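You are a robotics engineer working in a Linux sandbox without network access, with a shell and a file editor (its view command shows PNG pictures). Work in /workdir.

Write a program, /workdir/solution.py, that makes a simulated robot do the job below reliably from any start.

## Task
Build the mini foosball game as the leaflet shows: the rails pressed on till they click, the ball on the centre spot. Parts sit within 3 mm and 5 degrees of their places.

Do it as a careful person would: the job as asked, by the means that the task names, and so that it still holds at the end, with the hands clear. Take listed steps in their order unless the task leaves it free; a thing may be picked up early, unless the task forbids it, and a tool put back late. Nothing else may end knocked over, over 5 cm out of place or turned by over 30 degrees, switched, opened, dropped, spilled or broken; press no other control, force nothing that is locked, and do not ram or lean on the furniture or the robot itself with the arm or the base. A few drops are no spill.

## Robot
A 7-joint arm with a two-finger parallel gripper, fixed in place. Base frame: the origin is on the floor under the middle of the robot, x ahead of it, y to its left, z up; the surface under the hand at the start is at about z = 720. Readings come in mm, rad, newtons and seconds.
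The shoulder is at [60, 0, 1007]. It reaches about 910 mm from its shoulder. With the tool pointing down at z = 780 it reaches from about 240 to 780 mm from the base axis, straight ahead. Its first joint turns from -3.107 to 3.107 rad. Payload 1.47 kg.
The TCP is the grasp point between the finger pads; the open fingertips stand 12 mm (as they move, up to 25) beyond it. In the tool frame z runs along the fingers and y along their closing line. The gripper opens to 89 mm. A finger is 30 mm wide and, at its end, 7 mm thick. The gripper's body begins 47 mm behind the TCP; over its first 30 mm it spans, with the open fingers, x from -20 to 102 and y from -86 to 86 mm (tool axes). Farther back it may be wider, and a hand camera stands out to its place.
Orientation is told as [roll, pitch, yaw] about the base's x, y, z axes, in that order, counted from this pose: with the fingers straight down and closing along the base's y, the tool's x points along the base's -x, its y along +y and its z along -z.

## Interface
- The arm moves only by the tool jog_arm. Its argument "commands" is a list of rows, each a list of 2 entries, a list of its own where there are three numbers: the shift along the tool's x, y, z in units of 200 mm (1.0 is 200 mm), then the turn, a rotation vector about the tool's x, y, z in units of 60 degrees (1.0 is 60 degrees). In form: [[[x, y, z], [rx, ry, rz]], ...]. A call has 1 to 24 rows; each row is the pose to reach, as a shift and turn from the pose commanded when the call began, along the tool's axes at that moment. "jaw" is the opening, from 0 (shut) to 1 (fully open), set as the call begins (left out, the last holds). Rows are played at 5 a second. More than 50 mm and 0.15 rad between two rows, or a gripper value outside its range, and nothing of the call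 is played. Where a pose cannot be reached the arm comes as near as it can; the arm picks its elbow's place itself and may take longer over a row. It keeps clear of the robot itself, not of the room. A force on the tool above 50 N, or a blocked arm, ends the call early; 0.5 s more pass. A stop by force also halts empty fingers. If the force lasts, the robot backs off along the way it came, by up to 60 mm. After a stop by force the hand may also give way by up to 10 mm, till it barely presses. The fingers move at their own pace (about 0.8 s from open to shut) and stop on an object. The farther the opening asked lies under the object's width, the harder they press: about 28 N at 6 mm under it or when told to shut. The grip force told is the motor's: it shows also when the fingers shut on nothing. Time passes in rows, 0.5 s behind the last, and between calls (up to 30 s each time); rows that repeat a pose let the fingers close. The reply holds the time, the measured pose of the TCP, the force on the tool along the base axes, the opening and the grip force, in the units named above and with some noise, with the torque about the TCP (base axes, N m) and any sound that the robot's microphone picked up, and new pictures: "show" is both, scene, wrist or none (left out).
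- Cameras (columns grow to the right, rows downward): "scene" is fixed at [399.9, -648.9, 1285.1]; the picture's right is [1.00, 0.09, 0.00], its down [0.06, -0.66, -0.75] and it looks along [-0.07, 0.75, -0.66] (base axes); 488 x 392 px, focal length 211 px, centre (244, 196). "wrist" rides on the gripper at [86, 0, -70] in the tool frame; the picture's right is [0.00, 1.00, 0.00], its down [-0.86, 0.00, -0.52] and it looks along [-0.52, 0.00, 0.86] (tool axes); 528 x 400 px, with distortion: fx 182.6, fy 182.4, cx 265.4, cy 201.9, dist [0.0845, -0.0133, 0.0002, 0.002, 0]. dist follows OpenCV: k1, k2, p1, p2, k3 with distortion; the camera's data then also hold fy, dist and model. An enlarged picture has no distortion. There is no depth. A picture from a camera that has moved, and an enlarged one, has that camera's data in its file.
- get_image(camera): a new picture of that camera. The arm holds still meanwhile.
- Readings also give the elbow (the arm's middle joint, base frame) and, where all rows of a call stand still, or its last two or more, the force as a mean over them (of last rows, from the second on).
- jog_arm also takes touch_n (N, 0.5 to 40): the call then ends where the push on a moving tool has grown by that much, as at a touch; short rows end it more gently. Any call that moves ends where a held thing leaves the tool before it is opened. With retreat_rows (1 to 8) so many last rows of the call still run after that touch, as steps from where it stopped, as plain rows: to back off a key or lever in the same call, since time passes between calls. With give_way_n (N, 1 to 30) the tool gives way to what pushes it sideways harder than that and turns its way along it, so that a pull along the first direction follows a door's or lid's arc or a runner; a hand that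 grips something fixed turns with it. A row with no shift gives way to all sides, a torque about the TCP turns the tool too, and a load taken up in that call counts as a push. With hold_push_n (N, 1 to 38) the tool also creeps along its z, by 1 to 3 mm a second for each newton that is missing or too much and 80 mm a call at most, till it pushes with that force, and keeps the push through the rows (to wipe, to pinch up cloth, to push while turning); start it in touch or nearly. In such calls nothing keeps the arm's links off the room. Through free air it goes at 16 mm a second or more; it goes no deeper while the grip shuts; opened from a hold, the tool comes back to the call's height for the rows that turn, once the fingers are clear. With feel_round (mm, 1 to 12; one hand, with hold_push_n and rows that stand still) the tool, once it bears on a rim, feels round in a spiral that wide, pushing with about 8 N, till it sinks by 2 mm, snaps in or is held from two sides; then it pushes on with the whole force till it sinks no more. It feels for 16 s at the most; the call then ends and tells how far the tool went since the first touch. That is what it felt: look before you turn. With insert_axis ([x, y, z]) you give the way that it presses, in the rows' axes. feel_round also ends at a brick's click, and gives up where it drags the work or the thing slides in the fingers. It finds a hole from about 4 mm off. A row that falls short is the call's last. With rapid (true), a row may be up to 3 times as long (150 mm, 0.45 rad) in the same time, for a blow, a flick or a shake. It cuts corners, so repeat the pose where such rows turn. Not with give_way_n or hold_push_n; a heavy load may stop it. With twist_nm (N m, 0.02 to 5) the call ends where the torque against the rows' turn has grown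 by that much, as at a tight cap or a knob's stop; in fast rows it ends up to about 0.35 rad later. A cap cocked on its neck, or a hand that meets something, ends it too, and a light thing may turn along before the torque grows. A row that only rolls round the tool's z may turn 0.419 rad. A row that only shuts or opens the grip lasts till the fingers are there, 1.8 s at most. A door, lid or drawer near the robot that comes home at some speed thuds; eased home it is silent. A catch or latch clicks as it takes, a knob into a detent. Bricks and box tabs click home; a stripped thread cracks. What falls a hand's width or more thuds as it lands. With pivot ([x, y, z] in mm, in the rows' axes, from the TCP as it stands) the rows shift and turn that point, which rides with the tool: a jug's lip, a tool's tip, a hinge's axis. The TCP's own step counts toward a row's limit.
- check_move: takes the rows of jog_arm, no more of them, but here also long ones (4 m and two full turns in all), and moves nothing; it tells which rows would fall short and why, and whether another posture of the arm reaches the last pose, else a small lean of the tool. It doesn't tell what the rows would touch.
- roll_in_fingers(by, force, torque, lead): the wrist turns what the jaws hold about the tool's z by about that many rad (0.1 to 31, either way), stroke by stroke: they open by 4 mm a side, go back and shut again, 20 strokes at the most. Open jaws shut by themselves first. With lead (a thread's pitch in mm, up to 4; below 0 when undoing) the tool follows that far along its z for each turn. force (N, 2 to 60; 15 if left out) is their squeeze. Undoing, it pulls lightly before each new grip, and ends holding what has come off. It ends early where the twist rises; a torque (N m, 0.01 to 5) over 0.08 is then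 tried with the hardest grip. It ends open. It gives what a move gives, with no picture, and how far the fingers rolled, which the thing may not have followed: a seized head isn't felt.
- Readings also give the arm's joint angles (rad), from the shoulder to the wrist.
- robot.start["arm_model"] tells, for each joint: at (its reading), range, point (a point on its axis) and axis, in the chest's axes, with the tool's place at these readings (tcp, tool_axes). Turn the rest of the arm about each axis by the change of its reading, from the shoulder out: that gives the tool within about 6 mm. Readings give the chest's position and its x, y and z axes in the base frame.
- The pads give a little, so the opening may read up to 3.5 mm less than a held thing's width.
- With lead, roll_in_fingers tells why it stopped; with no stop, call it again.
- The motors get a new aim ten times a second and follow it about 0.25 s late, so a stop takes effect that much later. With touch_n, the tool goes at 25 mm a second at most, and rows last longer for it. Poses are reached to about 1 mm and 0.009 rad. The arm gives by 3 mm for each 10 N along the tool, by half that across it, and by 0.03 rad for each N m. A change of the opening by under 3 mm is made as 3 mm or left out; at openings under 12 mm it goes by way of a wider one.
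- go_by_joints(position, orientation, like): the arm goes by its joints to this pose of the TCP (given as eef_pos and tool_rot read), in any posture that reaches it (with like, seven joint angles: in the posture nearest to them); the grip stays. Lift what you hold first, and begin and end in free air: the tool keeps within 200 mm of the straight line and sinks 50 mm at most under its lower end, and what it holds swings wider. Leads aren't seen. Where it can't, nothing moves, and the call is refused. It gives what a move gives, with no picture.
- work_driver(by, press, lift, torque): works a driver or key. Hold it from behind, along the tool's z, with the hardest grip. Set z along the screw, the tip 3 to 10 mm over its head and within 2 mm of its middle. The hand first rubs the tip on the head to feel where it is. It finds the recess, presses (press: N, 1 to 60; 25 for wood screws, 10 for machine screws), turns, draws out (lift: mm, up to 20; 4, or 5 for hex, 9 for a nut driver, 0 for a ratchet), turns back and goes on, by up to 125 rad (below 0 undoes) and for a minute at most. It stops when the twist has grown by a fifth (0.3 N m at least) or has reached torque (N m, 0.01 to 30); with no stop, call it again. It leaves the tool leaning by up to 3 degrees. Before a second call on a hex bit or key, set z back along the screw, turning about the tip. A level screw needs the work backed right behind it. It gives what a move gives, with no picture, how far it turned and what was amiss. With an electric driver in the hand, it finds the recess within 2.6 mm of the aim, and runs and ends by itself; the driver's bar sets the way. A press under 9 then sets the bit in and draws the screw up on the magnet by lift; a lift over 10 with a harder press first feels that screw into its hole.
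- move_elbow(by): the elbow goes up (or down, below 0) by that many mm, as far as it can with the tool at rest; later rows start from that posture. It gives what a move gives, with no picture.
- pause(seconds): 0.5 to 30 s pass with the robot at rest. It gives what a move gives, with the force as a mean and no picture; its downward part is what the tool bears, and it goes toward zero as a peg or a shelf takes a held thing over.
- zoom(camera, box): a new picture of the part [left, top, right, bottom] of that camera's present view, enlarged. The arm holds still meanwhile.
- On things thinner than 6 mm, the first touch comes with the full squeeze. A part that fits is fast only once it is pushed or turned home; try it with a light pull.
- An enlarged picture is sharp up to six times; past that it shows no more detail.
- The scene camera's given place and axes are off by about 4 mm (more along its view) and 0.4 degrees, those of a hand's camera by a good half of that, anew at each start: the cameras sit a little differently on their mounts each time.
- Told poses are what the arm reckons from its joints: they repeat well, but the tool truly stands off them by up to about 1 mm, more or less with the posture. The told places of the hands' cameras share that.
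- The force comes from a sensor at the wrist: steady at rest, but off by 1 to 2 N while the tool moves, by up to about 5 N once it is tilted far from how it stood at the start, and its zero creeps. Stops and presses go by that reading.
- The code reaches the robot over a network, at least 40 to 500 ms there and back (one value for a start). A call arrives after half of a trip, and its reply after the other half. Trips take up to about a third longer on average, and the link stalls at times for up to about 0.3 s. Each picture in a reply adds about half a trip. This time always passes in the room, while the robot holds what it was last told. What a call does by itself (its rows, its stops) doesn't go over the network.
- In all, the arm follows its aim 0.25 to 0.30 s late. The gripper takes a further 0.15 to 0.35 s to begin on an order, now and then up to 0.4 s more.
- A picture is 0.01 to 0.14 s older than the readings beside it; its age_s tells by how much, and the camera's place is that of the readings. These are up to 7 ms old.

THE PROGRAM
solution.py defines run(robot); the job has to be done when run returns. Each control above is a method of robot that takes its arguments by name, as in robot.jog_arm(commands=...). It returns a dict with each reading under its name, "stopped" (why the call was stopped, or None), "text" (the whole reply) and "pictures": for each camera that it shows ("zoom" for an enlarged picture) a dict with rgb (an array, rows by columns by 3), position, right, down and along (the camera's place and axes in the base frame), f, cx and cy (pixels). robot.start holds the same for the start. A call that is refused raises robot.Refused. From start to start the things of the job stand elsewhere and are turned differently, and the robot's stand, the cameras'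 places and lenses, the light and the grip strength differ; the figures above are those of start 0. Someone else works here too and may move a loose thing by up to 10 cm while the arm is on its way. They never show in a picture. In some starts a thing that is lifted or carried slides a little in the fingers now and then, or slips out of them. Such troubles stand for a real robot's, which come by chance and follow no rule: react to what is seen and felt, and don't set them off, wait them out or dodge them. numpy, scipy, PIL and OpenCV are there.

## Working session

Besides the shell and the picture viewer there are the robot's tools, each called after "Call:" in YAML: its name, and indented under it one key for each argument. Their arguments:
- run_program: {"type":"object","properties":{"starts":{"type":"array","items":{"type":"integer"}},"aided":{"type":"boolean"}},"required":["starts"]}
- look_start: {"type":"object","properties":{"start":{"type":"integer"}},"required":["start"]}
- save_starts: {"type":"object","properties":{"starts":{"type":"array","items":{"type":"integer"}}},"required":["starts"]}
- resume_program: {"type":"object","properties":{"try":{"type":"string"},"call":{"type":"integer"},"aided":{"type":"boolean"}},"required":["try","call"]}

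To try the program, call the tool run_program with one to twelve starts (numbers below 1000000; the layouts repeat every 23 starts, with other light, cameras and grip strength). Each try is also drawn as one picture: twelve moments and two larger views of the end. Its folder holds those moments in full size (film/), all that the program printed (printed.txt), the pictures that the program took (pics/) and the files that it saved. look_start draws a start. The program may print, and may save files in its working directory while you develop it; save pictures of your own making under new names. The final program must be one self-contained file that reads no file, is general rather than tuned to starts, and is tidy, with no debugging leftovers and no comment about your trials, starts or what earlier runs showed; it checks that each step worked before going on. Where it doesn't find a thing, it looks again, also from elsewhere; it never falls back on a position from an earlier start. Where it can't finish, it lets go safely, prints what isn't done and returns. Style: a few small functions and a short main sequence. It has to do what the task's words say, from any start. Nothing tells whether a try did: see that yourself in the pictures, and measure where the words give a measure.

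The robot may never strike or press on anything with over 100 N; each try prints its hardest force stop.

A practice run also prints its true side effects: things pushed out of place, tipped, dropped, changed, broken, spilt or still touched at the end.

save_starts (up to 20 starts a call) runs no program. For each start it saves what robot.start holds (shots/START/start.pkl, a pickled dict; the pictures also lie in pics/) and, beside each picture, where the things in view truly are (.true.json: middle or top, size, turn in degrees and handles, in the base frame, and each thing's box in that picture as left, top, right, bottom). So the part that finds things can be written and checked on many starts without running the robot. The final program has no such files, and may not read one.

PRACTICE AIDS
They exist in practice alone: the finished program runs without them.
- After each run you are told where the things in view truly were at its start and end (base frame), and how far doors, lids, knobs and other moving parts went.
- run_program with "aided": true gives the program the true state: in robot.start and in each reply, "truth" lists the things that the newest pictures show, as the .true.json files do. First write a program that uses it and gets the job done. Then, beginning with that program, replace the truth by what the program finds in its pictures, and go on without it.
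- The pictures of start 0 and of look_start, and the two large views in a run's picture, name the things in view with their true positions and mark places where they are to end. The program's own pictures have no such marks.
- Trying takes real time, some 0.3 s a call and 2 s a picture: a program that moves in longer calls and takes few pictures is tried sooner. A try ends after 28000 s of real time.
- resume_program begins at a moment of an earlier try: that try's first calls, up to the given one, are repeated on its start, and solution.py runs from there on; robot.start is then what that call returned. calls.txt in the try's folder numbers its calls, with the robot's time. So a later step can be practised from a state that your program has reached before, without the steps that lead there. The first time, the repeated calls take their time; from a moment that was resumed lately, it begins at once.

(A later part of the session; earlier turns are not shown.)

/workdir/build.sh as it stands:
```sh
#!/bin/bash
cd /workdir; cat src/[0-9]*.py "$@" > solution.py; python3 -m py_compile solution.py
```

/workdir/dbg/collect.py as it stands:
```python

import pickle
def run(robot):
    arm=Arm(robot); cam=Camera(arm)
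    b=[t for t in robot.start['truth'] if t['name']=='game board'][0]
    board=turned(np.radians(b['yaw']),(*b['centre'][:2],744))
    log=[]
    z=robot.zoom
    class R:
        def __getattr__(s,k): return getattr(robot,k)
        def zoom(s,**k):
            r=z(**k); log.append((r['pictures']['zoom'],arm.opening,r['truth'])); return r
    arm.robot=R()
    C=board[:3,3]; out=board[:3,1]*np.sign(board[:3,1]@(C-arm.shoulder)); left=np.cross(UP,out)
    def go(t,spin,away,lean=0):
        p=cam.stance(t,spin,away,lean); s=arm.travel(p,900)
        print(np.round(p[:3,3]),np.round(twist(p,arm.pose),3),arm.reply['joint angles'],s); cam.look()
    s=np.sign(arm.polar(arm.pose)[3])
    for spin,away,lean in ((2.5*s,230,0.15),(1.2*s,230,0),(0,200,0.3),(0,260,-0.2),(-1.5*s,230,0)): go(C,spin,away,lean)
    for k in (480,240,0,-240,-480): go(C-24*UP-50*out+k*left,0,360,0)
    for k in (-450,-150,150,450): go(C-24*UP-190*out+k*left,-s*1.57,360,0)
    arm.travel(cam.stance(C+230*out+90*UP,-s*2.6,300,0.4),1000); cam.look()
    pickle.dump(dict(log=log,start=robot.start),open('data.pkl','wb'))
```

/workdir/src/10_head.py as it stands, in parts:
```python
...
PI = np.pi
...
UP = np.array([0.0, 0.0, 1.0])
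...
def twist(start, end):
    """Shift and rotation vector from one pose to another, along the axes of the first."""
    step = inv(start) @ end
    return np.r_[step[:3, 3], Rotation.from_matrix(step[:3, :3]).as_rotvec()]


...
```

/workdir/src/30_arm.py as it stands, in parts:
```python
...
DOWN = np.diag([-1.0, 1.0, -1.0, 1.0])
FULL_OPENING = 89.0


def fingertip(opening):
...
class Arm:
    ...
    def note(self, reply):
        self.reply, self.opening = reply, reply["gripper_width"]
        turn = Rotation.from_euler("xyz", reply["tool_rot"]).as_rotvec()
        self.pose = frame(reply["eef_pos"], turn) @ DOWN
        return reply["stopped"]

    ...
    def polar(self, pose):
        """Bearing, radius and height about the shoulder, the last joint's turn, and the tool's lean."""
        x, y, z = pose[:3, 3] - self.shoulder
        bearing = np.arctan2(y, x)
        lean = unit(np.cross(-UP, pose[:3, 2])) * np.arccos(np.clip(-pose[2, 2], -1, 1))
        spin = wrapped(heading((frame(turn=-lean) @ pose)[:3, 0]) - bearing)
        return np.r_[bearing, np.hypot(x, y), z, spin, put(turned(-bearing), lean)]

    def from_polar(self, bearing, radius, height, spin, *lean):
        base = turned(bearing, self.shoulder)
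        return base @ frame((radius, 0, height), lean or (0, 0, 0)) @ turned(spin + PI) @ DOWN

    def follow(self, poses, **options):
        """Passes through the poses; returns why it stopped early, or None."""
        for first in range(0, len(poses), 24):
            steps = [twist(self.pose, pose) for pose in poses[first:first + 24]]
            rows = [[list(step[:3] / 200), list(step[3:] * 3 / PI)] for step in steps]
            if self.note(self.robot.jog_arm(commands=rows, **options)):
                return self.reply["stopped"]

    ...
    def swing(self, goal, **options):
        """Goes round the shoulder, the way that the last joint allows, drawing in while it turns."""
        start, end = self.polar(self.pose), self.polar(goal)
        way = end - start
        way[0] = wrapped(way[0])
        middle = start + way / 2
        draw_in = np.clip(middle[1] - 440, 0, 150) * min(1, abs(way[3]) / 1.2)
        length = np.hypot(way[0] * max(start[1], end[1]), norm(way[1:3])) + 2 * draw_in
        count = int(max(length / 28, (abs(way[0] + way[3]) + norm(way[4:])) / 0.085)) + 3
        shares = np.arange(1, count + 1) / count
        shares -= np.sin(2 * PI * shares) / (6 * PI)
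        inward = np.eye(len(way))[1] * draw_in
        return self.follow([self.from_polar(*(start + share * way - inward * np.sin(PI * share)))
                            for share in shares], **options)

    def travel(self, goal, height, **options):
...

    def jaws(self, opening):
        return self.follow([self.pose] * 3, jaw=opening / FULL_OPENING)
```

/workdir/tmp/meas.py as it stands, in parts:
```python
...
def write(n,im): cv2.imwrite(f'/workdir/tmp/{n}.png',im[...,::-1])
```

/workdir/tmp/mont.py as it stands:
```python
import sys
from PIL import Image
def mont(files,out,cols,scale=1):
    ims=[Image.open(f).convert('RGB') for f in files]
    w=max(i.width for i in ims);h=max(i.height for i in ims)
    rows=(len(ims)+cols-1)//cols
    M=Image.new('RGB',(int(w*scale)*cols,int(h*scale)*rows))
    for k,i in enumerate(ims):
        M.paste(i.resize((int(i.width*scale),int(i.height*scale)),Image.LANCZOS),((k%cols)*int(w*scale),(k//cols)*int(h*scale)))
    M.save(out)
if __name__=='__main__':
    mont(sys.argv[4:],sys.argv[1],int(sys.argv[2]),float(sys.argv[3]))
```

Call:
run_program:
  starts: [0,3,12]
  aided: true

```text
start 0: the program ran to its end; ended at 80 s after 34 calls; force stops 0; side effects: none; picture: runs/006_start0/film.png
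truly, at the start (base frame, mm): game board middle [551.0, 156.0, 732.0], turned -83.0 degrees; corner post middle [366.0, 381.0, 762.0], turned -63.0 degrees; corner post middle [300.0, 31.0, 762.0], turned -37.0 degrees; corner post middle [394.0, 175.0, 762.0], turned 71.0 degrees; corner post middle [300.0, -44.0, 762.0], turned -98.0 degrees; side wall middle [485.0, -69.0, 754.0], turned 1.0 degrees; red goal wall middle [370.0, 50.0, 750.0], turned -90.0 degrees; side wall middle [485.0, -113.0, 754.0], turned 1.0 degrees; blue goal wall middle [323.0, 257.0, 750.0], turned -86.0 degrees; red two-player rod middle [522.0, 452.0, 758.0], turned -86.0 degrees; blue three-player rod middle [561.0, 509.0, 758.0], turned 94.0 degrees; red three-player rod middle [514.0, 560.0, 758.0], turned -86.0 degrees; blue two-player rod middle [568.0, 401.0, 758.0], turned 94.0 degrees; small ball middle [318.0, 573.0, 734.0], turned -109.0 degrees; long rail middle [426.0, -172.0, 728.0], turned 4.0 degrees; short rail middle [400.0, -250.0, 728.0], turned 3.0 degrees
truly, at the end (base frame, mm): game board middle [551.0, 156.0, 732.0], turned -83.0 degrees; corner post middle [366.0, 381.0, 762.0], turned -63.0 degrees; corner post middle [300.0, 31.0, 762.0], turned -37.0 degrees; corner post middle [394.0, 175.0, 762.0], turned 71.0 degrees; corner post middle [300.0, -44.0, 762.0], turned -98.0 degrees; side wall middle [485.0, -69.0, 754.0], turned 1.0 degrees; red goal wall middle [370.0, 50.0, 750.0], turned -90.0 degrees; side wall middle [485.0, -113.0, 754.0], turned 1.0 degrees; blue goal wall middle [323.0, 257.0, 750.0], turned -86.0 degrees; red two-player rod middle [522.0, 452.0, 758.0], turned -86.0 degrees; blue three-player rod middle [561.0, 509.0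, 758.0], turned 94.0 degrees; red three-player rod middle [514.0, 560.0, 758.0], turned -86.0 degrees; blue two-player rod middle [568.0, 401.0, 758.0], turned 94.0 degrees; long rail middle [426.0, -172.0, 728.0], turned 4.0 degrees; short rail middle [400.0, -250.0, 728.0], turned 3.0 degrees; long rail middle [430.0, -211.0, 728.0], turned 0.0 degrees
[543. 143. 904.] [ 0.244 -0.315  0.472  0.001 -0.002 -0.005] [0.38, 0.089, -0.094, 2.171, 0.014, 0.73, -2.534] None
[550. 140. 903.] [ 0.699  0.467 -0.2    0.002  0.002  0.002] [0.363, 0.201, -0.089, 1.983, 0.024, 0.96, -1.244] None
[492. 137. 860.] [ 0.537 -0.299 -0.223  0.001  0.    -0.003] [0.323, -0.04, -0.014, 2.539, 0.0, 0.34, -0.003] None
[580. 165. 931.] [-0.299  0.043 -0.13   0.     0.003  0.   ] [0.316, 0.445, -0.01, 1.52, 0.003, 1.372, -0.002] None
[545. 171. 903.] [ 0.328  0.441  0.5   -0.002  0.002 -0.001] [0.403, 0.213, -0.07, 1.969, 0.016, 0.962, 1.518] None
[ 410.  572. 1003.] [-0.628 -0.875  0.294  0.004 -0.002 -0.005] [0.857, 0.459, 0.215, 1.431, -0.117, 0.963, 0.061] None
[ 489.  404. 1009.] [-1.162  0.26  -1.     0.002  0.007  0.004] [0.661, 0.389, 0.12, 1.412, -0.045, 1.337, 0.03] None
[ 523.  157. 1009.] [ 0.113 -0.803  0.1   -0.    -0.006 -0.006] [0.391, 0.045, -0.063, 1.864, 0.002, 1.237, -0.005] None
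[ 553.  -93. 1009.] [-0.299  0.721 -1.1   -0.002  0.003  0.005] [0.106, 0.082, -0.304, 1.822, 0.024, 1.236, -0.014] None
[ 579. -339. 1009.] [-0.582  0.985 -0.     0.002 -0.002 -0.003] [-0.262, 0.576, -0.492, 1.189, 0.264, 1.44, -0.143] None
[ 402. -331. 1009.] [-1.015  0.349  0.1    0.002  0.     0.006] [-0.176, -0.007, -0.588, 1.925, -0.003, 1.22, 1.534] None
[ 380.  -39. 1009.] [-0.076  0.671  0.4    0.     0.004 -0.003] [0.155, -0.552, -0.223, 2.414, -0.126, 1.272, 1.618] None
[ 360.  265. 1009.] [-0.523 -0.882 -0.8    0.001 -0.    -0.   ] [0.534, -0.258, 0.171, 2.18, 0.047, 1.215, 1.475] None
[ 329.  570. 1009.] [ 0.85   0.802  0.3   -0.002 -0.002  0.002] [0.932, 0.597, 0.318, 1.119, -0.176, 1.452, 1.623] None

start 3: the program ran to its end; ended at 74 s after 34 calls; force stops 0; side effects: none; picture: runs/006_start3/film.png
truly, at the start (base frame, mm): game board middle [521.0, 94.0, 732.0], turned -88.0 degrees; corner post middle [283.0, 276.0, 762.0], turned 151.0 degrees; corner post middle [319.0, 226.0, 762.0], turned 119.0 degrees; corner post middle [304.0, 41.0, 762.0], turned -153.0 degrees; corner post middle [311.0, -35.0, 762.0], turned 127.0 degrees; side wall middle [506.0, -124.0, 754.0], turned 3.0 degrees; red goal wall middle [377.0, 13.0, 750.0], turned -87.0 degrees; side wall middle [509.0, -168.0, 754.0], turned 3.0 degrees; blue goal wall middle [374.0, 200.0, 750.0], turned -86.0 degrees; red two-player rod middle [474.0, 379.0, 758.0], turned -90.0 degrees; blue three-player rod middle [517.0, 433.0, 758.0], turned 90.0 degrees; red three-player rod middle [473.0, 487.0, 758.0], turned -90.0 degrees; blue two-player rod middle [517.0, 325.0, 758.0], turned 90.0 degrees; small ball middle [357.0, 561.0, 734.0],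 turned -107.0 degrees; long rail middle [415.0, -219.0, 728.0], turned 1.0 degrees; short rail middle [378.0, -300.0, 728.0], turned 179.0 degrees
truly, at the end (base frame, mm): game board middle [521.0, 94.0, 732.0], turned -88.0 degrees; corner post middle [283.0, 276.0, 762.0], turned 151.0 degrees; corner post middle [319.0, 226.0, 762.0], turned 119.0 degrees; corner post middle [304.0, 41.0, 762.0], turned -153.0 degrees; corner post middle [311.0, -35.0, 762.0], turned 127.0 degrees; side wall middle [506.0, -124.0, 754.0], turned 3.0 degrees; red goal wall middle [377.0, 13.0, 750.0], turned -87.0 degrees; side wall middle [509.0, -168.0, 754.0], turned 3.0 degrees; blue goal wall middle [374.0, 200.0, 750.0], turned -86.0 degrees; red two-player rod middle [474.0, 379.0, 758.0], turned -90.0 degrees; blue three-player rod middle [517.0, 433.0, 758.0], turned 90.0 degrees; red three-player rod middle [473.0, 487.0, 758.0], turned -90.0 degrees; blue two-player rod middle [517.0, 325.0, 758.0], turned 90.0 degrees; small ball middle [357.0, 561.0, 734.0], turned -107.0 degrees; long rail middle [415.0, -219.0, 728.0], turned 1.0 degrees; short rail middle [378.0, -300.0, 728.0], turned 179.0 degrees
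[509. 102. 904.] [-0.312  0.764  0.289  0.001  0.001  0.001] [-1.41, -0.913, 1.412, 2.243, 1.052, 1.169, 1.794] None
[511. 109. 903.] [ 0.212  0.227 -0.2    0.002 -0.    -0.004] [-1.515, -0.627, 1.58, 2.122, 0.709, 1.126, 0.71] None
[459.  81. 860.] [-0.471 -0.012 -0.293  0.004  0.002 -0.003] [-0.871, -0.398, 1.155, 2.649, 0.805, 0.471, -0.588] None
[550. 100. 931.] [ 0.781  0.067  0.386 -0.002  0.001  0.   ] [-2.028, -0.543, 2.021, 1.73, 0.45, 1.393, -0.328] None
[523.  77. 903.] [ 0.372 -0.137  0.7    0.007  0.     0.004] [-1.897, -0.175, 2.026, 2.136, 0.194, 0.944, -1.679] None
[ 442.  554. 1009.] [ 0.406  0.391  0.11   0.001 -0.005  0.004] [-1.791, -0.702, 2.475, 1.086, 0.442, 1.335, -0.199] None
[ 479.  346. 1009.] [-0.592 -0.329  0.8    0.005  0.007 -0.003] [-1.745, -0.304, 2.316, 1.646, 0.237, 1.288, -0.166] None
[ 492.   97. 1009.] [-0.205  0.402 -1.7   -0.004 -0.003  0.002] [-1.841, 0.218, 2.147, 2.033, -0.197, 1.239, 0.164] None
[ 500. -155. 1009.] [-0.471 -0.16   0.     0.002 -0.    -0.   ] [-2.073, 0.182, 1.817, 1.958, -0.185, 1.234, 0.147] None
[ 504. -402. 1009.] [-0.387 -0.217 -0.5    0.002  0.002 -0.002] [-1.375, 0.606, 0.944, 1.323, -0.482, 1.447, 0.272] None
[ 364. -349. 1009.] [ 0.468 -0.128 -0.4   -0.002 -0.002  0.004] [-1.88, -0.091, 0.991, 1.972, 0.08, 1.22, -1.583] None
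[ 341.  -42. 1009.] [-0.66  -0.976  0.3    0.002 -0.004 -0.003] [-0.433, -0.698, 0.222, 2.505, 0.141, 1.328, -1.648] None
[ 312.  253. 1009.] [-1.460e-01  1.279e+00 -1.500e+00 -3.000e-03 -1.000e-03  5.000e-03] [0.03, -0.518, 0.628, 2.3, 0.307, 1.283, -1.789] None
[ 296.  546. 1009.] [ 0.857 -0.743 -0.2    0.002  0.002 -0.001] [0.532, 0.578, 0.913, 1.346, -0.45, 1.433, -1.276] None

start 12: the program ran to its end; ended at 75 s after 35 calls; force stops 0; side effects: none; picture: runs/006_start12/film.png
truly, at the start (base frame, mm): game board middle [486.0, 548.0, 732.0], turned -50.0 degrees; corner post middle [271.0, 464.0, 762.0], turned -77.0 degrees; corner post middle [409.0, 292.0, 762.0], turned -134.0 degrees; corner post middle [304.0, 410.0, 762.0], turned -170.0 degrees; corner post middle [386.0, 336.0, 762.0], turned 96.0 degrees; side wall middle [610.0, 360.0, 754.0], turned 48.0 degrees; red goal wall middle [422.0, 384.0, 750.0], turned -38.0 degrees; side wall middle [642.0, 331.0, 754.0], turned 48.0 degrees; blue goal wall middle [293.0, 516.0, 750.0], turned -45.0 degrees; red two-player rod middle [212.0, 676.0, 758.0], turned -45.0 degrees; blue three-player rod middle [204.0, 745.0, 758.0], turned 135.0 degrees; red three-player rod middle [93.0, 744.0, 747.0], turned 133.0 degrees; blue two-player rod middle [281.0, 669.0, 758.0], turned 135.0 degrees; small ball middle [-4.0, 721.0, 734.0], turned -60.0 degrees; long rail middle [722.0, 340.0, 728.0], turned 48.0 degrees; short rail middle [739.0, 208.0, 728.0], turned 49.0 degrees
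truly, at the end (base frame, mm): game board middle [486.0, 548.0, 732.0], turned -50.0 degrees; corner post middle [271.0, 464.0, 762.0], turned -77.0 degrees; corner post middle [409.0, 292.0, 762.0], turned -134.0 degrees; corner post middle [304.0, 410.0, 762.0], turned -170.0 degrees; corner post middle [386.0, 336.0, 762.0], turned 96.0 degrees; side wall middle [610.0, 360.0, 754.0], turned 48.0 degrees; red goal wall middle [422.0, 384.0, 750.0], turned -38.0 degrees; side wall middle [642.0, 331.0, 754.0], turned 48.0 degrees; blue goal wall middle [293.0, 516.0, 750.0], turned -45.0 degrees; red two-player rod middle [212.0, 676.0, 758.0], turned -45.0 degrees; blue three-player rod middle [204.0, 745.0, 758.0], turned 135.0 degrees; red three-player rod middle [93.0, 744.0, 747.0], turned 133.0 degrees; blue two-player rod middle [281.0, 669.0, 758.0], turned 135.0 degrees; small ball middle [-4.0, 721.0, 734.0], turned -60.0 degrees; long rail middle [722.0, 340.0, 728.0], turned 48.0 degrees; short rail middle [739.0, 208.0, 728.0], turned 49.0 degrees
[487. 533. 903.] [-0.114  0.772  0.172  0.001 -0.     0.001] [1.025, 0.696, -0.188, 1.285, 0.145, 1.023, -2.588] None
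[494. 534. 903.] [ 0.223 -0.272 -0.171 -0.004 -0.002 -0.007] [1.059, 0.915, -0.356, 0.901, 0.283, 1.363, -1.34] None
[448. 499. 860.] [ 0.48   0.107  0.455 -0.001 -0.001  0.002] [1.363, 0.532, -0.506, 1.813, 0.431, 0.588, -0.279] None
[470. 527. 932.] [ 0.722  0.099  0.132 -0.     0.003  0.   ] [1.257, 0.71, -0.534, 1.25, 0.375, 1.171, -0.188] None
[472. 557. 903.] [-0.465  0.366 -0.671 -0.004  0.    -0.002] [1.206, 1.019, -0.672, 0.803, 0.562, 1.457, 1.326] None
[130. 779. 990.] [ 0.067 -0.065 -0.048 -0.002  0.002 -0.006] [1.627, 0.871, -0.3, 0.881, 0.276, 0.967, -0.11] None
[ 273.  639. 1003.] [-1.179 -0.83  -0.122  0.008 -0.003  0.004] [1.581, 0.499, -0.445, 1.407, 0.271, 0.991, -0.147] None
[ 435.  499. 1009.] [-0.496  0.579 -1.208 -0.005  0.005  0.003] [1.379, 0.449, -0.588, 1.44, 0.269, 1.175, -0.152] None
[ 621.  344. 1009.] [ 0.431 -1.39   0.329 -0.    -0.003 -0.007] [0.813, 0.827, -0.606, 0.803, 0.431, 1.609, -0.164] None
[ 736.  144. 1009.] [-0.165 -1.03  -0.551 -0.005  0.002  0.005] [0.557, 0.801, -0.702, 0.93, 0.506, 1.398, -0.194] None
[ 633.   59. 1009.] [ 0.713 -0.473 -0.771 -0.003 -0.002  0.005] [0.838, 0.541, -1.009, 1.443, 0.459, 1.412, 1.253] None
[ 451.  293. 1009.] [-1.150e-01  2.704e+00  5.290e-01 -3.000e-03 -2.000e-03 -8.000e-03] [1.541, 0.058, -0.92, 1.88, 0.049, 1.23, 1.478] None
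[ 266.  533. 1009.] [ 0.397 -0.486  1.429 -0.     0.007  0.002] [1.74, 0.403, -0.677, 1.491, 0.248, 1.335, 1.374] None
[ 75. 685. 996.] [-3.180e-01 -1.000e-03 -1.343e+00 -1.000e-03 -3.000e-03 -1.000e-03] [1.899, 0.562, -0.496, 1.342, 0.332, 1.011, 1.356] None
```

```bash
cd /workdir; python3 tmp/mont.py tmp/a.png 5 0.75 runs/006_start12/pics/*zoom.png
```

```text
(no output)
```

View /workdir/tmp/a.png

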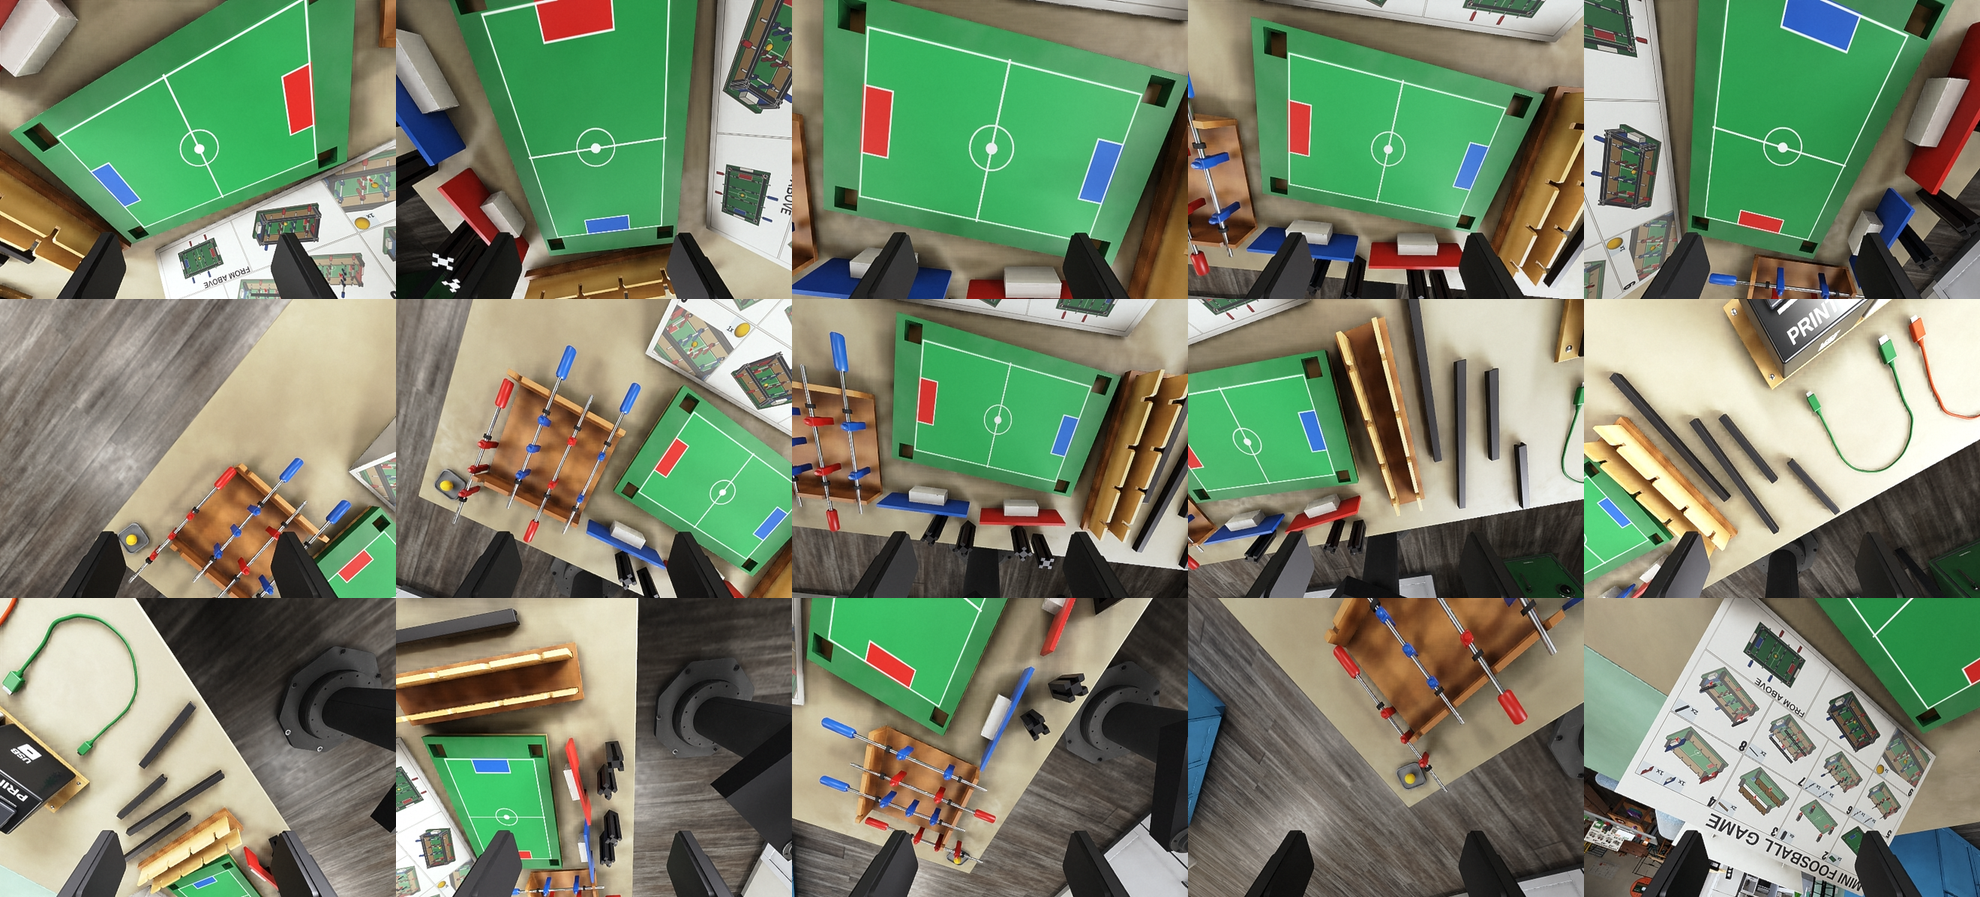

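```bash
cd /workdir; python3 - <<'E'
s=open('src/30_arm.py').read()
s=s.replace('''        return self.follow([self.from_polar(*(start + share * way - inward * np.sin(PI * share)))
                            for share in shares], **options)
''','''        return self.follow([self.from_polar(*(start + share * way - inward * np.sin(PI * share)))
                            for share in (*shares, 1)], **options)
''')
s=s.replace('''    def jaws(self''','''    def straighten(self):
        """Puts the elbow over the line from the shoulder to the hand."""
        bearing, radius, height, spin = self.polar(self.pose)[:4]
        spin = np.clip(spin, -SPIN_LIMIT, SPIN_LIMIT)
        goal = self.from_polar(bearing, np.clip(radius, 350, 550), max(height, 0), spin)
        angles = Rotation.from_matrix((goal @ DOWN)[:3, :3]).as_euler("xyz")
        self.note(self.robot.go_by_joints(position=list(goal[:3, 3]), orientation=list(angles),
                                          like=[bearing, 0, 0, 2, 0, 1.2, -spin]))

    def jaws(self''')
s=s.replace("FULL_OPENING = 89.0\n","FULL_OPENING = 89.0\nSPIN_LIMIT = 2.7\n")
open('src/30_arm.py','w').write(s)
s=open('dbg/collect.py').read()
s=s.replace("print(np.round(p[:3,3]),np.round(twist(p,arm.pose),3),arm.reply['joint angles'],s)","print(np.round(p[:3,3]),np.round(twist(p,arm.pose),3),arm.reply['joint angles'],s,file=open('log.txt','a'))")
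s=s.replace("    s=np.sign(arm","    arm.straighten()\n    s=np.sign(arm")
s=s.replace("for k in (480,240,0,-240,-480): go(C-24*UP-50*out+k*left,0,360,0)","for k in (400,200,0,-200,-400): go(C-24*UP-50*out+k*left,0,360,0)")
s=s.replace("for k in (-450,-150,150,450): go(C-24*UP-190*out+k*left,-s*1.57,360,0)","for k in (-420,-210,0,210,420): go(C-24*UP-130*out+k*left,-s*2.6,360,0)")
open('dbg/collect.py','w').write(s)
E
./build.sh dbg/collect.py
```

```text
(no output)
```

Call:
run_program:
  starts: [1,2,4,6,7,10,12,17,20,21]
  aided: true

```text
start 1: the program ran to its end; ended at 81 s after 38 calls; force stops 0; side effects: none; picture: runs/007_start1/film.png
truly, at the start (base frame, mm): game board middle [470.0, 533.0, 732.0], turned -41.0 degrees; corner post middle [311.0, 403.0, 762.0], turned -16.0 degrees; corner post middle [410.0, 193.0, 762.0], turned 78.0 degrees; corner post middle [177.0, 497.0, 762.0], turned -176.0 degrees; corner post middle [352.0, 308.0, 762.0], turned 43.0 degrees; side wall middle [562.0, 295.0, 754.0], turned 45.0 degrees; red goal wall middle [435.0, 334.0, 750.0], turned -54.0 degrees; side wall middle [593.0, 264.0, 754.0], turned 45.0 degrees; blue goal wall middle [289.0, 504.0, 750.0], turned -43.0 degrees; red two-player rod middle [203.0, 664.0, 758.0], turned -44.0 degrees; blue three-player rod middle [195.0, 732.0, 758.0], turned 136.0 degrees; red three-player rod middle [126.0, 739.0, 758.0], turned -44.0 degrees; blue two-player rod middle [272.0, 657.0, 758.0], turned 136.0 degrees; small ball middle [-28.0, 704.0, 734.0], turned -25.0 degrees; long rail middle [742.0, 302.0, 728.0], turned 39.0 degrees; short rail middle [596.0, 135.0, 728.0], turned 28.0 degrees
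truly, at the end (base frame, mm): game board middle [470.0, 533.0, 732.0], turned -41.0 degrees; corner post middle [311.0, 403.0, 762.0], turned -16.0 degrees; corner post middle [177.0, 497.0, 762.0], turned -176.0 degrees; corner post middle [352.0, 308.0, 762.0], turned 43.0 degrees; red goal wall middle [435.0, 334.0, 750.0], turned -54.0 degrees; blue goal wall middle [289.0, 504.0, 750.0], turned -43.0 degrees; red two-player rod middle [203.0, 664.0, 758.0], turned -44.0 degrees; blue three-player rod middle [195.0, 732.0, 758.0], turned 136.0 degrees; red three-player rod middle [126.0, 739.0, 758.0], turned -44.0 degrees; blue two-player rod middle [272.0, 657.0, 758.0], turned 136.0 degrees; long rail middle [742.0, 302.0, 728.0], turned 39.0 degrees; long rail middle [731.0, 181.0, 728.0], turned -133.0 degrees; short rail middle [774.0, 163.0, 728.0], turned -133.0 degrees; leaflet middle [577.0, 779.0, 853.0], turned -39.0 degrees

start 2: the program ran to its end; ended at 86 s after 37 calls; force stops 0; side effects: none; picture: runs/007_start2/film.png
truly, at the start (base frame, mm): game board middle [513.0, 160.0, 732.0], turned -92.0 degrees; corner post middle [316.0, 331.0, 762.0], turned -13.0 degrees; corner post middle [298.0, 383.0, 762.0], turned 1.0 degrees; corner post middle [333.0, -115.0, 762.0], turned -129.0 degrees; corner post middle [296.0, -44.0, 762.0], turned 119.0 degrees; side wall middle [534.0, -59.0, 754.0], turned -2.0 degrees; red goal wall middle [347.0, 47.0, 750.0], turned 86.0 degrees; side wall middle [533.0, -103.0, 754.0], turned -2.0 degrees; blue goal wall middle [364.0, 255.0, 750.0], turned -90.0 degrees; red two-player rod middle [479.0, 478.0, 758.0], turned -100.0 degrees; blue three-player rod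 middle [531.0, 523.0, 758.0], turned 80.0 degrees; red three-player rod middle [498.0, 584.0, 758.0], turned -100.0 degrees; blue two-player rod middle [511.0, 417.0, 758.0], turned 80.0 degrees; small ball middle [303.0, 593.0, 734.0], turned -102.0 degrees; long rail middle [441.0, -175.0, 728.0], turned -3.0 degrees; short rail middle [375.0, -257.0, 728.0], turned 0.0 degrees
truly, at the end (base frame, mm): game board middle [513.0, 160.0, 732.0], turned -92.0 degrees; corner post middle [316.0, 331.0, 762.0], turned -13.0 degrees; corner post middle [298.0, 383.0, 762.0], turned 1.0 degrees; corner post middle [333.0, -115.0, 762.0], turned -129.0 degrees; corner post middle [296.0, -44.0, 762.0], turned 119.0 degrees; side wall middle [534.0, -59.0, 754.0], turned -2.0 degrees; red goal wall middle [347.0, 47.0, 750.0], turned 86.0 degrees; side wall middle [533.0, -103.0, 754.0], turned -2.0 degrees; blue goal wall middle [364.0, 255.0, 750.0], turned -90.0 degrees; red two-player rod middle [479.0, 478.0, 758.0], turned -100.0 degrees; blue three-player rod middle [531.0, 523.0, 758.0], turned 80.0 degrees; red three-player rod middle [498.0, 584.0, 758.0], turned -100.0 degrees; blue two-player rod middle [511.0, 417.0, 758.0], turned 80.0 degrees; small ball middle [303.0, 593.0, 734.0], turned -102.0 degrees; long rail middle [441.0, -175.0, 728.0], turned -3.0 degrees; short rail middle [375.0, -257.0, 728.0], turned 0.0 degrees

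start 4: the program ran to its end; ended at 70 s after 37 calls; force stops 0; side effects: none; picture: runs/007_start4/film.png
truly, at the start (base frame, mm): game board middle [636.0, 109.0, 732.0], turned -90.0 degrees; corner post middle [471.0, 314.0, 762.0], turned -119.0 degrees; corner post middle [389.0, 280.0, 762.0], turned -101.0 degrees; corner post middle [438.0, 9.0, 762.0], turned 73.0 degrees; corner post middle [442.0, -78.0, 762.0], turned -3.0 degrees; side wall middle [631.0, -111.0, 754.0], turned 0.0 degrees; red goal wall middle [488.0, 2.0, 750.0], turned -93.0 degrees; side wall middle [631.0, -155.0, 754.0], turned 0.0 degrees; blue goal wall middle [438.0, 158.0, 750.0], turned -89.0 degrees; red two-player rod middle [634.0, 402.0, 758.0], turned -72.0 degrees; blue three-player rod middle [658.0, 466.0, 758.0], turned 108.0 degrees; red three-player rod middle [600.0, 504.0, 758.0], turned -72.0 degrees; blue two-player rod middle [755.0, 385.0, 758.0], turned 103.0 degrees; small ball middle [410.0, 494.0, 734.0], turned -90.0 degrees; long rail middle [552.0, -212.0, 728.0], turned 5.0 degrees; short rail middle [511.0, -297.0, 728.0], turned 1.0 degrees
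truly, at the end (base frame, mm): game board middle [636.0, 109.0, 732.0], turned -90.0 degrees; corner post middle [471.0, 314.0, 762.0], turned -119.0 degrees; corner post middle [389.0, 280.0, 762.0], turned -101.0 degrees; corner post middle [438.0, 9.0, 762.0], turned 73.0 degrees; corner post middle [442.0, -78.0, 762.0], turned -3.0 degrees; side wall middle [631.0, -111.0, 754.0], turned 0.0 degrees; red goal wall middle [488.0, 2.0, 750.0], turned -93.0 degrees; side wall middle [631.0, -155.0, 754.0], turned 0.0 degrees; blue goal wall middle [438.0, 158.0, 750.0], turned -89.0 degrees; red two-player rod middle [634.0, 402.0, 758.0], turned -72.0 degrees; blue three-player rod middle [658.0, 466.0, 758.0], turned 108.0 degrees; red three-player rod middle [600.0, 504.0, 758.0], turned -72.0 degrees; blue two-player rod middle [755.0, 385.0, 758.0], turned 103.0 degrees; small ball middle [410.0, 494.0, 734.0], turned -90.0 degrees; long rail middle [552.0, -212.0, 728.0], turned 5.0 degrees; short rail middle [511.0, -297.0, 728.0], turned 1.0 degrees

start 6: the program ran to its end; ended at 72 s after 37 calls; force stops 0; side effects: none; picture: runs/007_start6/film.png
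truly, at the start (base frame, mm): game board middle [555.0, 112.0, 732.0], turned 89.0 degrees; corner post middle [276.0, 206.0, 762.0], turned -11.0 degrees; corner post middle [370.0, 304.0, 762.0], turned -47.0 degrees; corner post middle [332.0, 96.0, 762.0], turned 2.0 degrees; corner post middle [305.0, 161.0, 762.0], turned 70.0 degrees; side wall middle [461.0, -122.0, 754.0], turned 3.0 degrees; red goal wall middle [346.0, 8.0, 750.0], turned -145.0 degrees; side wall middle [463.0, -166.0, 754.0], turned 3.0 degrees; blue goal wall middle [410.0, 180.0, 750.0], turned -90.0 degrees; red two-player rod middle [440.0, 428.0, 758.0], turned -94.0 degrees; blue three-player rod middle [487.0, 479.0, 758.0], turned 86.0 degrees; red three-player rod middle [526.0, 574.0, 747.0], turned -78.0 degrees; blue two-player rod middle [479.0, 371.0, 758.0], turned 86.0 degrees; long rail middle [439.0, -221.0, 728.0], turned 4.0 degrees; short rail middle [444.0, -405.0, 728.0], turned 1.0 degrees; long rail middle [463.0, -290.0, 728.0], turned 9.0 degrees
truly, at the end (base frame, mm): game board middle [555.0, 112.0, 732.0], turned 89.0 degrees; corner post middle [276.0, 206.0, 762.0], turned -11.0 degrees; corner post middle [370.0, 304.0, 762.0], turned -47.0 degrees; corner post middle [332.0, 96.0, 762.0], turned 2.0 degrees; corner post middle [305.0, 161.0, 762.0], turned 70.0 degrees; side wall middle [461.0, -122.0, 754.0], turned 3.0 degrees; red goal wall middle [346.0, 8.0, 750.0], turned -145.0 degrees; side wall middle [463.0, -166.0, 754.0], turned 3.0 degrees; blue goal wall middle [410.0, 180.0, 750.0], turned -90.0 degrees; red two-player rod middle [440.0, 428.0, 758.0], turned -94.0 degrees; blue three-player rod middle [487.0, 479.0, 758.0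], turned 86.0 degrees; red three-player rod middle [526.0, 574.0, 747.0], turned -78.0 degrees; blue two-player rod middle [479.0, 371.0, 758.0], turned 86.0 degrees; long rail middle [439.0, -221.0, 728.0], turned 4.0 degrees; short rail middle [444.0, -405.0, 728.0], turned 1.0 degrees; long rail middle [463.0, -290.0, 728.0], turned 9.0 degrees

start 7: the program ran to its end; ended at 78 s after 37 calls; force stops 0; side effects: none; picture: runs/007_start7/film.png
truly, at the start (base frame, mm): game board middle [399.0, 399.0, 732.0], turned -41.0 degrees; corner post middle [150.0, 347.0, 762.0], turned -31.0 degrees; corner post middle [108.0, 381.0, 762.0], turned -24.0 degrees; corner post middle [267.0, 226.0, 762.0], turned -32.0 degrees; corner post middle [398.0, 68.0, 762.0], turned 111.0 degrees; side wall middle [522.0, 212.0, 754.0], turned 44.0 degrees; red goal wall middle [351.0, 228.0, 750.0], turned -47.0 degrees; side wall middle [552.0, 181.0, 754.0], turned 44.0 degrees; blue goal wall middle [205.0, 359.0, 750.0], turned -44.0 degrees; red two-player rod middle [142.0, 535.0, 758.0], turned -45.0 degrees; blue three-player rod middle [134.0, 604.0, 758.0], turned 135.0 degrees; red three-player rod middle [65.0, 611.0, 758.0], turned -45.0 degrees; blue two-player rod middle [210.0, 527.0, 758.0], turned 135.0 degrees; small ball middle [-24.0, 629.0, 734.0], turned -72.0 degrees; long rail middle [578.0, 122.0, 728.0], turned 45.0 degrees; short rail middle [596.0, -18.0, 728.0], turned 57.0 degrees
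truly, at the end (base frame, mm): game board middle [399.0, 399.0, 732.0], turned -41.0 degrees; corner post middle [150.0, 347.0, 762.0], turned -31.0 degrees; corner post middle [108.0, 381.0, 762.0], turned -24.0 degrees; corner post middle [267.0, 226.0, 762.0], turned -32.0 degrees; side wall middle [522.0, 212.0, 754.0], turned 44.0 degrees; red goal wall middle [351.0, 228.0, 750.0], turned -47.0 degrees; side wall middle [552.0, 181.0, 754.0], turned 44.0 degrees; blue goal wall middle [205.0, 359.0, 750.0], turned -44.0 degrees; red two-player rod middle [142.0, 535.0, 758.0], turned -45.0 degrees; blue three-player rod middle [134.0, 604.0, 758.0], turned 135.0 degrees; red three-player rod middle [65.0, 611.0, 758.0], turned -45.0 degrees; blue two-player rod middle [210.0, 527.0, 758.0], turned 135.0 degrees; small ball middle [-24.0, 629.0, 734.0], turned -72.0 degrees; long rail middle [578.0, 122.0, 728.0], turned 45.0 degrees; long rail middle [632.0, 115.0, 728.0], turned 43.0 degrees; short rail middle [659.0, -54.0, 728.0], turned -155.0 degrees

start 10: the program ran to its end; ended at 76 s after 38 calls; force stops 0; side effects: none; picture: runs/007_start10/film.png
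truly, at the start (base frame, mm): game board middle [408.0, 461.0, 732.0], turned -46.0 degrees; corner post middle [103.0, 774.0, 762.0], turned -138.0 degrees; corner post middle [233.0, 334.0, 762.0], turned -146.0 degrees; corner post middle [290.0, 272.0, 762.0], turned -159.0 degrees; corner post middle [156.0, 389.0, 762.0], turned -70.0 degrees; side wall middle [534.0, 296.0, 754.0], turned 45.0 degrees; red goal wall middle [359.0, 296.0, 750.0], turned -45.0 degrees; side wall middle [565.0, 265.0, 754.0], turned 45.0 degrees; blue goal wall middle [241.0, 428.0, 750.0], turned -43.0 degrees; red two-player rod middle [-27.0, 745.0, 747.0], turned 132.0 degrees; blue three-player rod middle [174.0, 693.0, 758.0], turned 135.0 degrees; red three-player rod middle [105.0, 700.0, 758.0], turned -45.0 degrees; blue two-player rod middle [250.0, 616.0, 758.0], turned 135.0 degrees; small ball middle [-57.0, 628.0, 734.0], turned -39.0 degrees; long rail middle [567.0, 199.0, 728.0], turned 41.0 degrees; short rail middle [677.0, 142.0, 728.0], turned 59.0 degrees
truly, at the end (base frame, mm): game board middle [408.0, 461.0, 732.0], turned -46.0 degrees; corner post middle [103.0, 774.0, 762.0], turned -138.0 degrees; corner post middle [233.0, 334.0, 762.0], turned -146.0 degrees; corner post middle [290.0, 272.0, 762.0], turned -159.0 degrees; corner post middle [156.0, 389.0, 762.0], turned -70.0 degrees; side wall middle [534.0, 296.0, 754.0], turned 45.0 degrees; red goal wall middle [359.0, 296.0, 750.0], turned -45.0 degrees; side wall middle [565.0, 265.0, 754.0], turned 45.0 degrees; blue goal wall middle [241.0, 428.0, 750.0], turned -43.0 degrees; red two-player rod middle [-27.0, 745.0, 747.0], turned 132.0 degrees; blue three-player rod middle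 [174.0, 693.0, 758.0], turned 135.0 degrees; red three-player rod middle [105.0, 700.0, 758.0], turned -45.0 degrees; blue two-player rod middle [250.0, 616.0, 758.0], turned 135.0 degrees; long rail middle [567.0, 199.0, 728.0], turned 41.0 degrees; leaflet middle [536.0, 741.0, 853.0], turned -50.0 degrees; wall stand middle [550.0, 280.0, 728.0], turned -45.0 degrees

start 12: the program ran to its end; ended at 79 s after 39 calls; force stops 0; side effects: none; picture: runs/007_start12/film.png
truly, at the start (base frame, mm): game board middle [486.0, 548.0, 732.0], turned -50.0 degrees; corner post middle [271.0, 464.0, 762.0], turned -77.0 degrees; corner post middle [409.0, 292.0, 762.0], turned -134.0 degrees; corner post middle [304.0, 410.0, 762.0], turned -170.0 degrees; corner post middle [386.0, 336.0, 762.0], turned 96.0 degrees; side wall middle [610.0, 360.0, 754.0], turned 48.0 degrees; red goal wall middle [422.0, 384.0, 750.0], turned -38.0 degrees; side wall middle [642.0, 331.0, 754.0], turned 48.0 degrees; blue goal wall middle [293.0, 516.0, 750.0], turned -45.0 degrees; red two-player rod middle [212.0, 676.0, 758.0], turned -45.0 degrees; blue three-player rod middle [204.0, 745.0, 758.0], turned 135.0 degrees; red three-player rod middle [93.0, 744.0, 747.0], turned 133.0 degrees; blue two-player rod middle [281.0, 669.0, 758.0], turned 135.0 degrees; small ball middle [-4.0, 721.0, 734.0], turned -60.0 degrees; long rail middle [722.0, 340.0, 728.0], turned 48.0 degrees; short rail middle [739.0, 208.0, 728.0], turned 49.0 degrees
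truly, at the end (base frame, mm): game board middle [486.0, 548.0, 732.0], turned -50.0 degrees; corner post middle [271.0, 464.0, 762.0], turned -77.0 degrees; corner post middle [409.0, 292.0, 762.0], turned -134.0 degrees; corner post middle [304.0, 410.0, 762.0], turned -170.0 degrees; corner post middle [386.0, 336.0, 762.0], turned 96.0 degrees; side wall middle [610.0, 360.0, 754.0], turned 48.0 degrees; red goal wall middle [422.0, 384.0, 750.0], turned -38.0 degrees; side wall middle [642.0, 331.0, 754.0], turned 48.0 degrees; blue goal wall middle [293.0, 516.0, 750.0], turned -45.0 degrees; red two-player rod middle [212.0, 676.0, 758.0], turned -45.0 degrees; blue three-player rod middle [204.0, 745.0, 758.0], turned 135.0 degrees; red three-player rod middle [93.0, 744.0, 747.0], turned 133.0 degrees; blue two-player rod middle [281.0, 669.0, 758.0], turned 135.0 degrees; small ball middle [-4.0, 721.0, 734.0], turned -60.0 degrees; long rail middle [722.0, 340.0, 728.0], turned 48.0 degrees; short rail middle [739.0, 208.0, 728.0], turned 49.0 degrees

start 17: the program ran to its end; ended at 78 s after 37 calls; force stops 0; side effects: none; picture: runs/007_start17/film.png
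truly, at the start (base frame, mm): game board middle [516.0, 46.0, 732.0], turned -88.0 degrees; corner post middle [346.0, 428.0, 762.0], turned 113.0 degrees; corner post middle [316.0, -60.0, 762.0], turned -170.0 degrees; corner post middle [287.0, 156.0, 762.0], turned -80.0 degrees; corner post middle [291.0, -126.0, 762.0], turned -35.0 degrees; side wall middle [473.0, -181.0, 754.0], turned 1.0 degrees; red goal wall middle [371.0, -53.0, 750.0], turned -89.0 degrees; side wall middle [474.0, -225.0, 754.0], turned 1.0 degrees; blue goal wall middle [357.0, 195.0, 750.0], turned -100.0 degrees; red two-player rod middle [511.0, 384.0, 758.0], turned -103.0 degrees; blue three-player rod middle [566.0, 427.0, 758.0], turned 77.0 degrees; red three-player rod middle [622.0, 505.0, 747.0], turned 81.0 degrees; blue two-player rod middle [541.0, 322.0, 758.0], turned 77.0 degrees; small ball middle [349.0, 499.0, 734.0], turned -87.0 degrees; long rail middle [430.0, -265.0, 728.0], turned 0.0 degrees; short rail middle [349.0, -377.0, 728.0], turned -180.0 degrees
truly, at the end (base frame, mm): game board middle [516.0, 46.0, 732.0], turned -88.0 degrees; corner post middle [346.0, 428.0, 762.0], turned 113.0 degrees; corner post middle [316.0, -60.0, 762.0], turned -170.0 degrees; corner post middle [287.0, 156.0, 762.0], turned -80.0 degrees; corner post middle [291.0, -126.0, 762.0], turned -35.0 degrees; side wall middle [473.0, -181.0, 754.0], turned 1.0 degrees; red goal wall middle [371.0, -53.0, 750.0], turned -89.0 degrees; side wall middle [474.0, -225.0, 754.0], turned 1.0 degrees; blue goal wall middle [357.0, 195.0, 750.0], turned -100.0 degrees; red two-player rod middle [511.0, 384.0, 758.0], turned -103.0 degrees; blue three-player rod middle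 [566.0, 427.0, 758.0], turned 77.0 degrees; red three-player rod middle [622.0, 505.0, 747.0], turned 81.0 degrees; blue two-player rod middle [541.0, 322.0, 758.0], turned 77.0 degrees; small ball middle [349.0, 499.0, 734.0], turned -87.0 degrees; long rail middle [430.0, -265.0, 728.0], turned 0.0 degrees; short rail middle [349.0, -377.0, 728.0], turned -180.0 degrees

start 20: the program ran to its end; ended at 70 s after 37 calls; force stops 0; side effects: none; picture: runs/007_start20/film.png
truly, at the start (base frame, mm): game board middle [420.0, 422.0, 732.0], turned -44.0 degrees; corner post middle [70.0, 424.0, 762.0], turned 97.0 degrees; corner post middle [338.0, 157.0, 762.0], turned -59.0 degrees; corner post middle [180.0, 292.0, 762.0], turned 73.0 degrees; corner post middle [458.0, 64.0, 762.0], turned -93.0 degrees; side wall middle [550.0, 235.0, 754.0], turned 45.0 degrees; red goal wall middle [350.0, 235.0, 750.0], turned -36.0 degrees; side wall middle [581.0, 203.0, 754.0], turned 45.0 degrees; blue goal wall middle [200.0, 384.0, 750.0], turned 119.0 degrees; red two-player rod middle [182.0, 634.0, 758.0], turned -62.0 degrees; blue three-player rod middle [194.0, 702.0, 758.0], turned 118.0 degrees; red three-player rod middle [171.0, 775.0, 751.0], turned 126.0 degrees; blue two-player rod middle [245.0, 607.0, 758.0], turned 118.0 degrees; long rail middle [624.0, 175.0, 728.0], turned 50.0 degrees; short rail middle [554.0, -42.0, 728.0], turned 160.0 degrees; long rail middle [692.0, 146.0, 728.0], turned 42.0 degrees
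truly, at the end (base frame, mm): game board middle [420.0, 422.0, 732.0], turned -44.0 degrees; corner post middle [70.0, 424.0, 762.0], turned 97.0 degrees; corner post middle [338.0, 157.0, 762.0], turned -59.0 degrees; corner post middle [180.0, 292.0, 762.0], turned 73.0 degrees; corner post middle [458.0, 64.0, 762.0], turned -93.0 degrees; side wall middle [550.0, 235.0, 754.0], turned 45.0 degrees; red goal wall middle [350.0, 235.0, 750.0], turned -36.0 degrees; side wall middle [581.0, 203.0, 754.0], turned 45.0 degrees; blue goal wall middle [200.0, 384.0, 750.0], turned 119.0 degrees; red two-player rod middle [182.0, 634.0, 758.0], turned -62.0 degrees; blue three-player rod middle [194.0, 702.0, 758.0], turned 118.0 degrees; red three-player rod middle [171.0, 775.0, 751.0], turned 126.0 degrees; blue two-player rod middle [245.0, 607.0, 758.0], turned 118.0 degrees; long rail middle [624.0, 175.0, 728.0], turned 50.0 degrees; short rail middle [554.0, -42.0, 728.0], turned 160.0 degrees; long rail middle [692.0, 146.0, 728.0], turned 42.0 degrees

start 21: the program ran to its end; ended at 72 s after 37 calls; force stops 0; side effects: none; picture: runs/007_start21/film.png
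truly, at the start (base frame, mm): game board middle [395.0, 480.0, 732.0], turned -50.0 degrees; corner post middle [133.0, 451.0, 762.0], turned -60.0 degrees; corner post middle [248.0, 322.0, 762.0], turned -166.0 degrees; corner post middle [345.0, 242.0, 762.0], turned -130.0 degrees; corner post middle [424.0, 130.0, 762.0], turned 102.0 degrees; side wall middle [528.0, 297.0, 754.0], turned 45.0 degrees; red goal wall middle [353.0, 300.0, 750.0], turned -44.0 degrees; side wall middle [559.0, 266.0, 754.0], turned 45.0 degrees; blue goal wall middle [218.0, 437.0, 750.0], turned -45.0 degrees; red two-player rod middle [171.0, 668.0, 758.0], turned -52.0 degrees; blue three-player rod middle [171.0, 737.0, 758.0], turned 128.0 degrees; red three-player rod middle [143.0, 828.0, 747.0], turned -40.0 degrees; blue two-player rod middle [238.0, 652.0, 758.0], turned 128.0 degrees; small ball middle [-66.0, 654.0, 734.0], turned -10.0 degrees; long rail middle [579.0, 228.0, 728.0], turned -134.0 degrees; short rail middle [618.0, 84.0, 728.0], turned 37.0 degrees
truly, at the end (base frame, mm): game board middle [395.0, 480.0, 732.0], turned -50.0 degrees; corner post middle [133.0, 451.0, 762.0], turned -60.0 degrees; corner post middle [248.0, 322.0, 762.0], turned -166.0 degrees; corner post middle [345.0, 242.0, 762.0], turned -130.0 degrees; corner post middle [424.0, 130.0, 762.0], turned 102.0 degrees; side wall middle [528.0, 297.0, 754.0], turned 45.0 degrees; red goal wall middle [353.0, 300.0, 750.0], turned -44.0 degrees; side wall middle [559.0, 266.0, 754.0], turned 45.0 degrees; blue goal wall middle [218.0, 437.0, 750.0], turned -45.0 degrees; red two-player rod middle [171.0, 668.0, 758.0], turned -52.0 degrees; blue three-player rod middle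 [171.0, 737.0, 758.0], turned 128.0 degrees; red three-player rod middle [143.0, 828.0, 747.0], turned -40.0 degrees; blue two-player rod middle [238.0, 652.0, 758.0], turned 128.0 degrees; small ball middle [-66.0, 654.0, 734.0], turned -10.0 degrees; long rail middle [579.0, 228.0, 728.0], turned -134.0 degrees; short rail middle [618.0, 84.0, 728.0], turned 37.0 degrees
```

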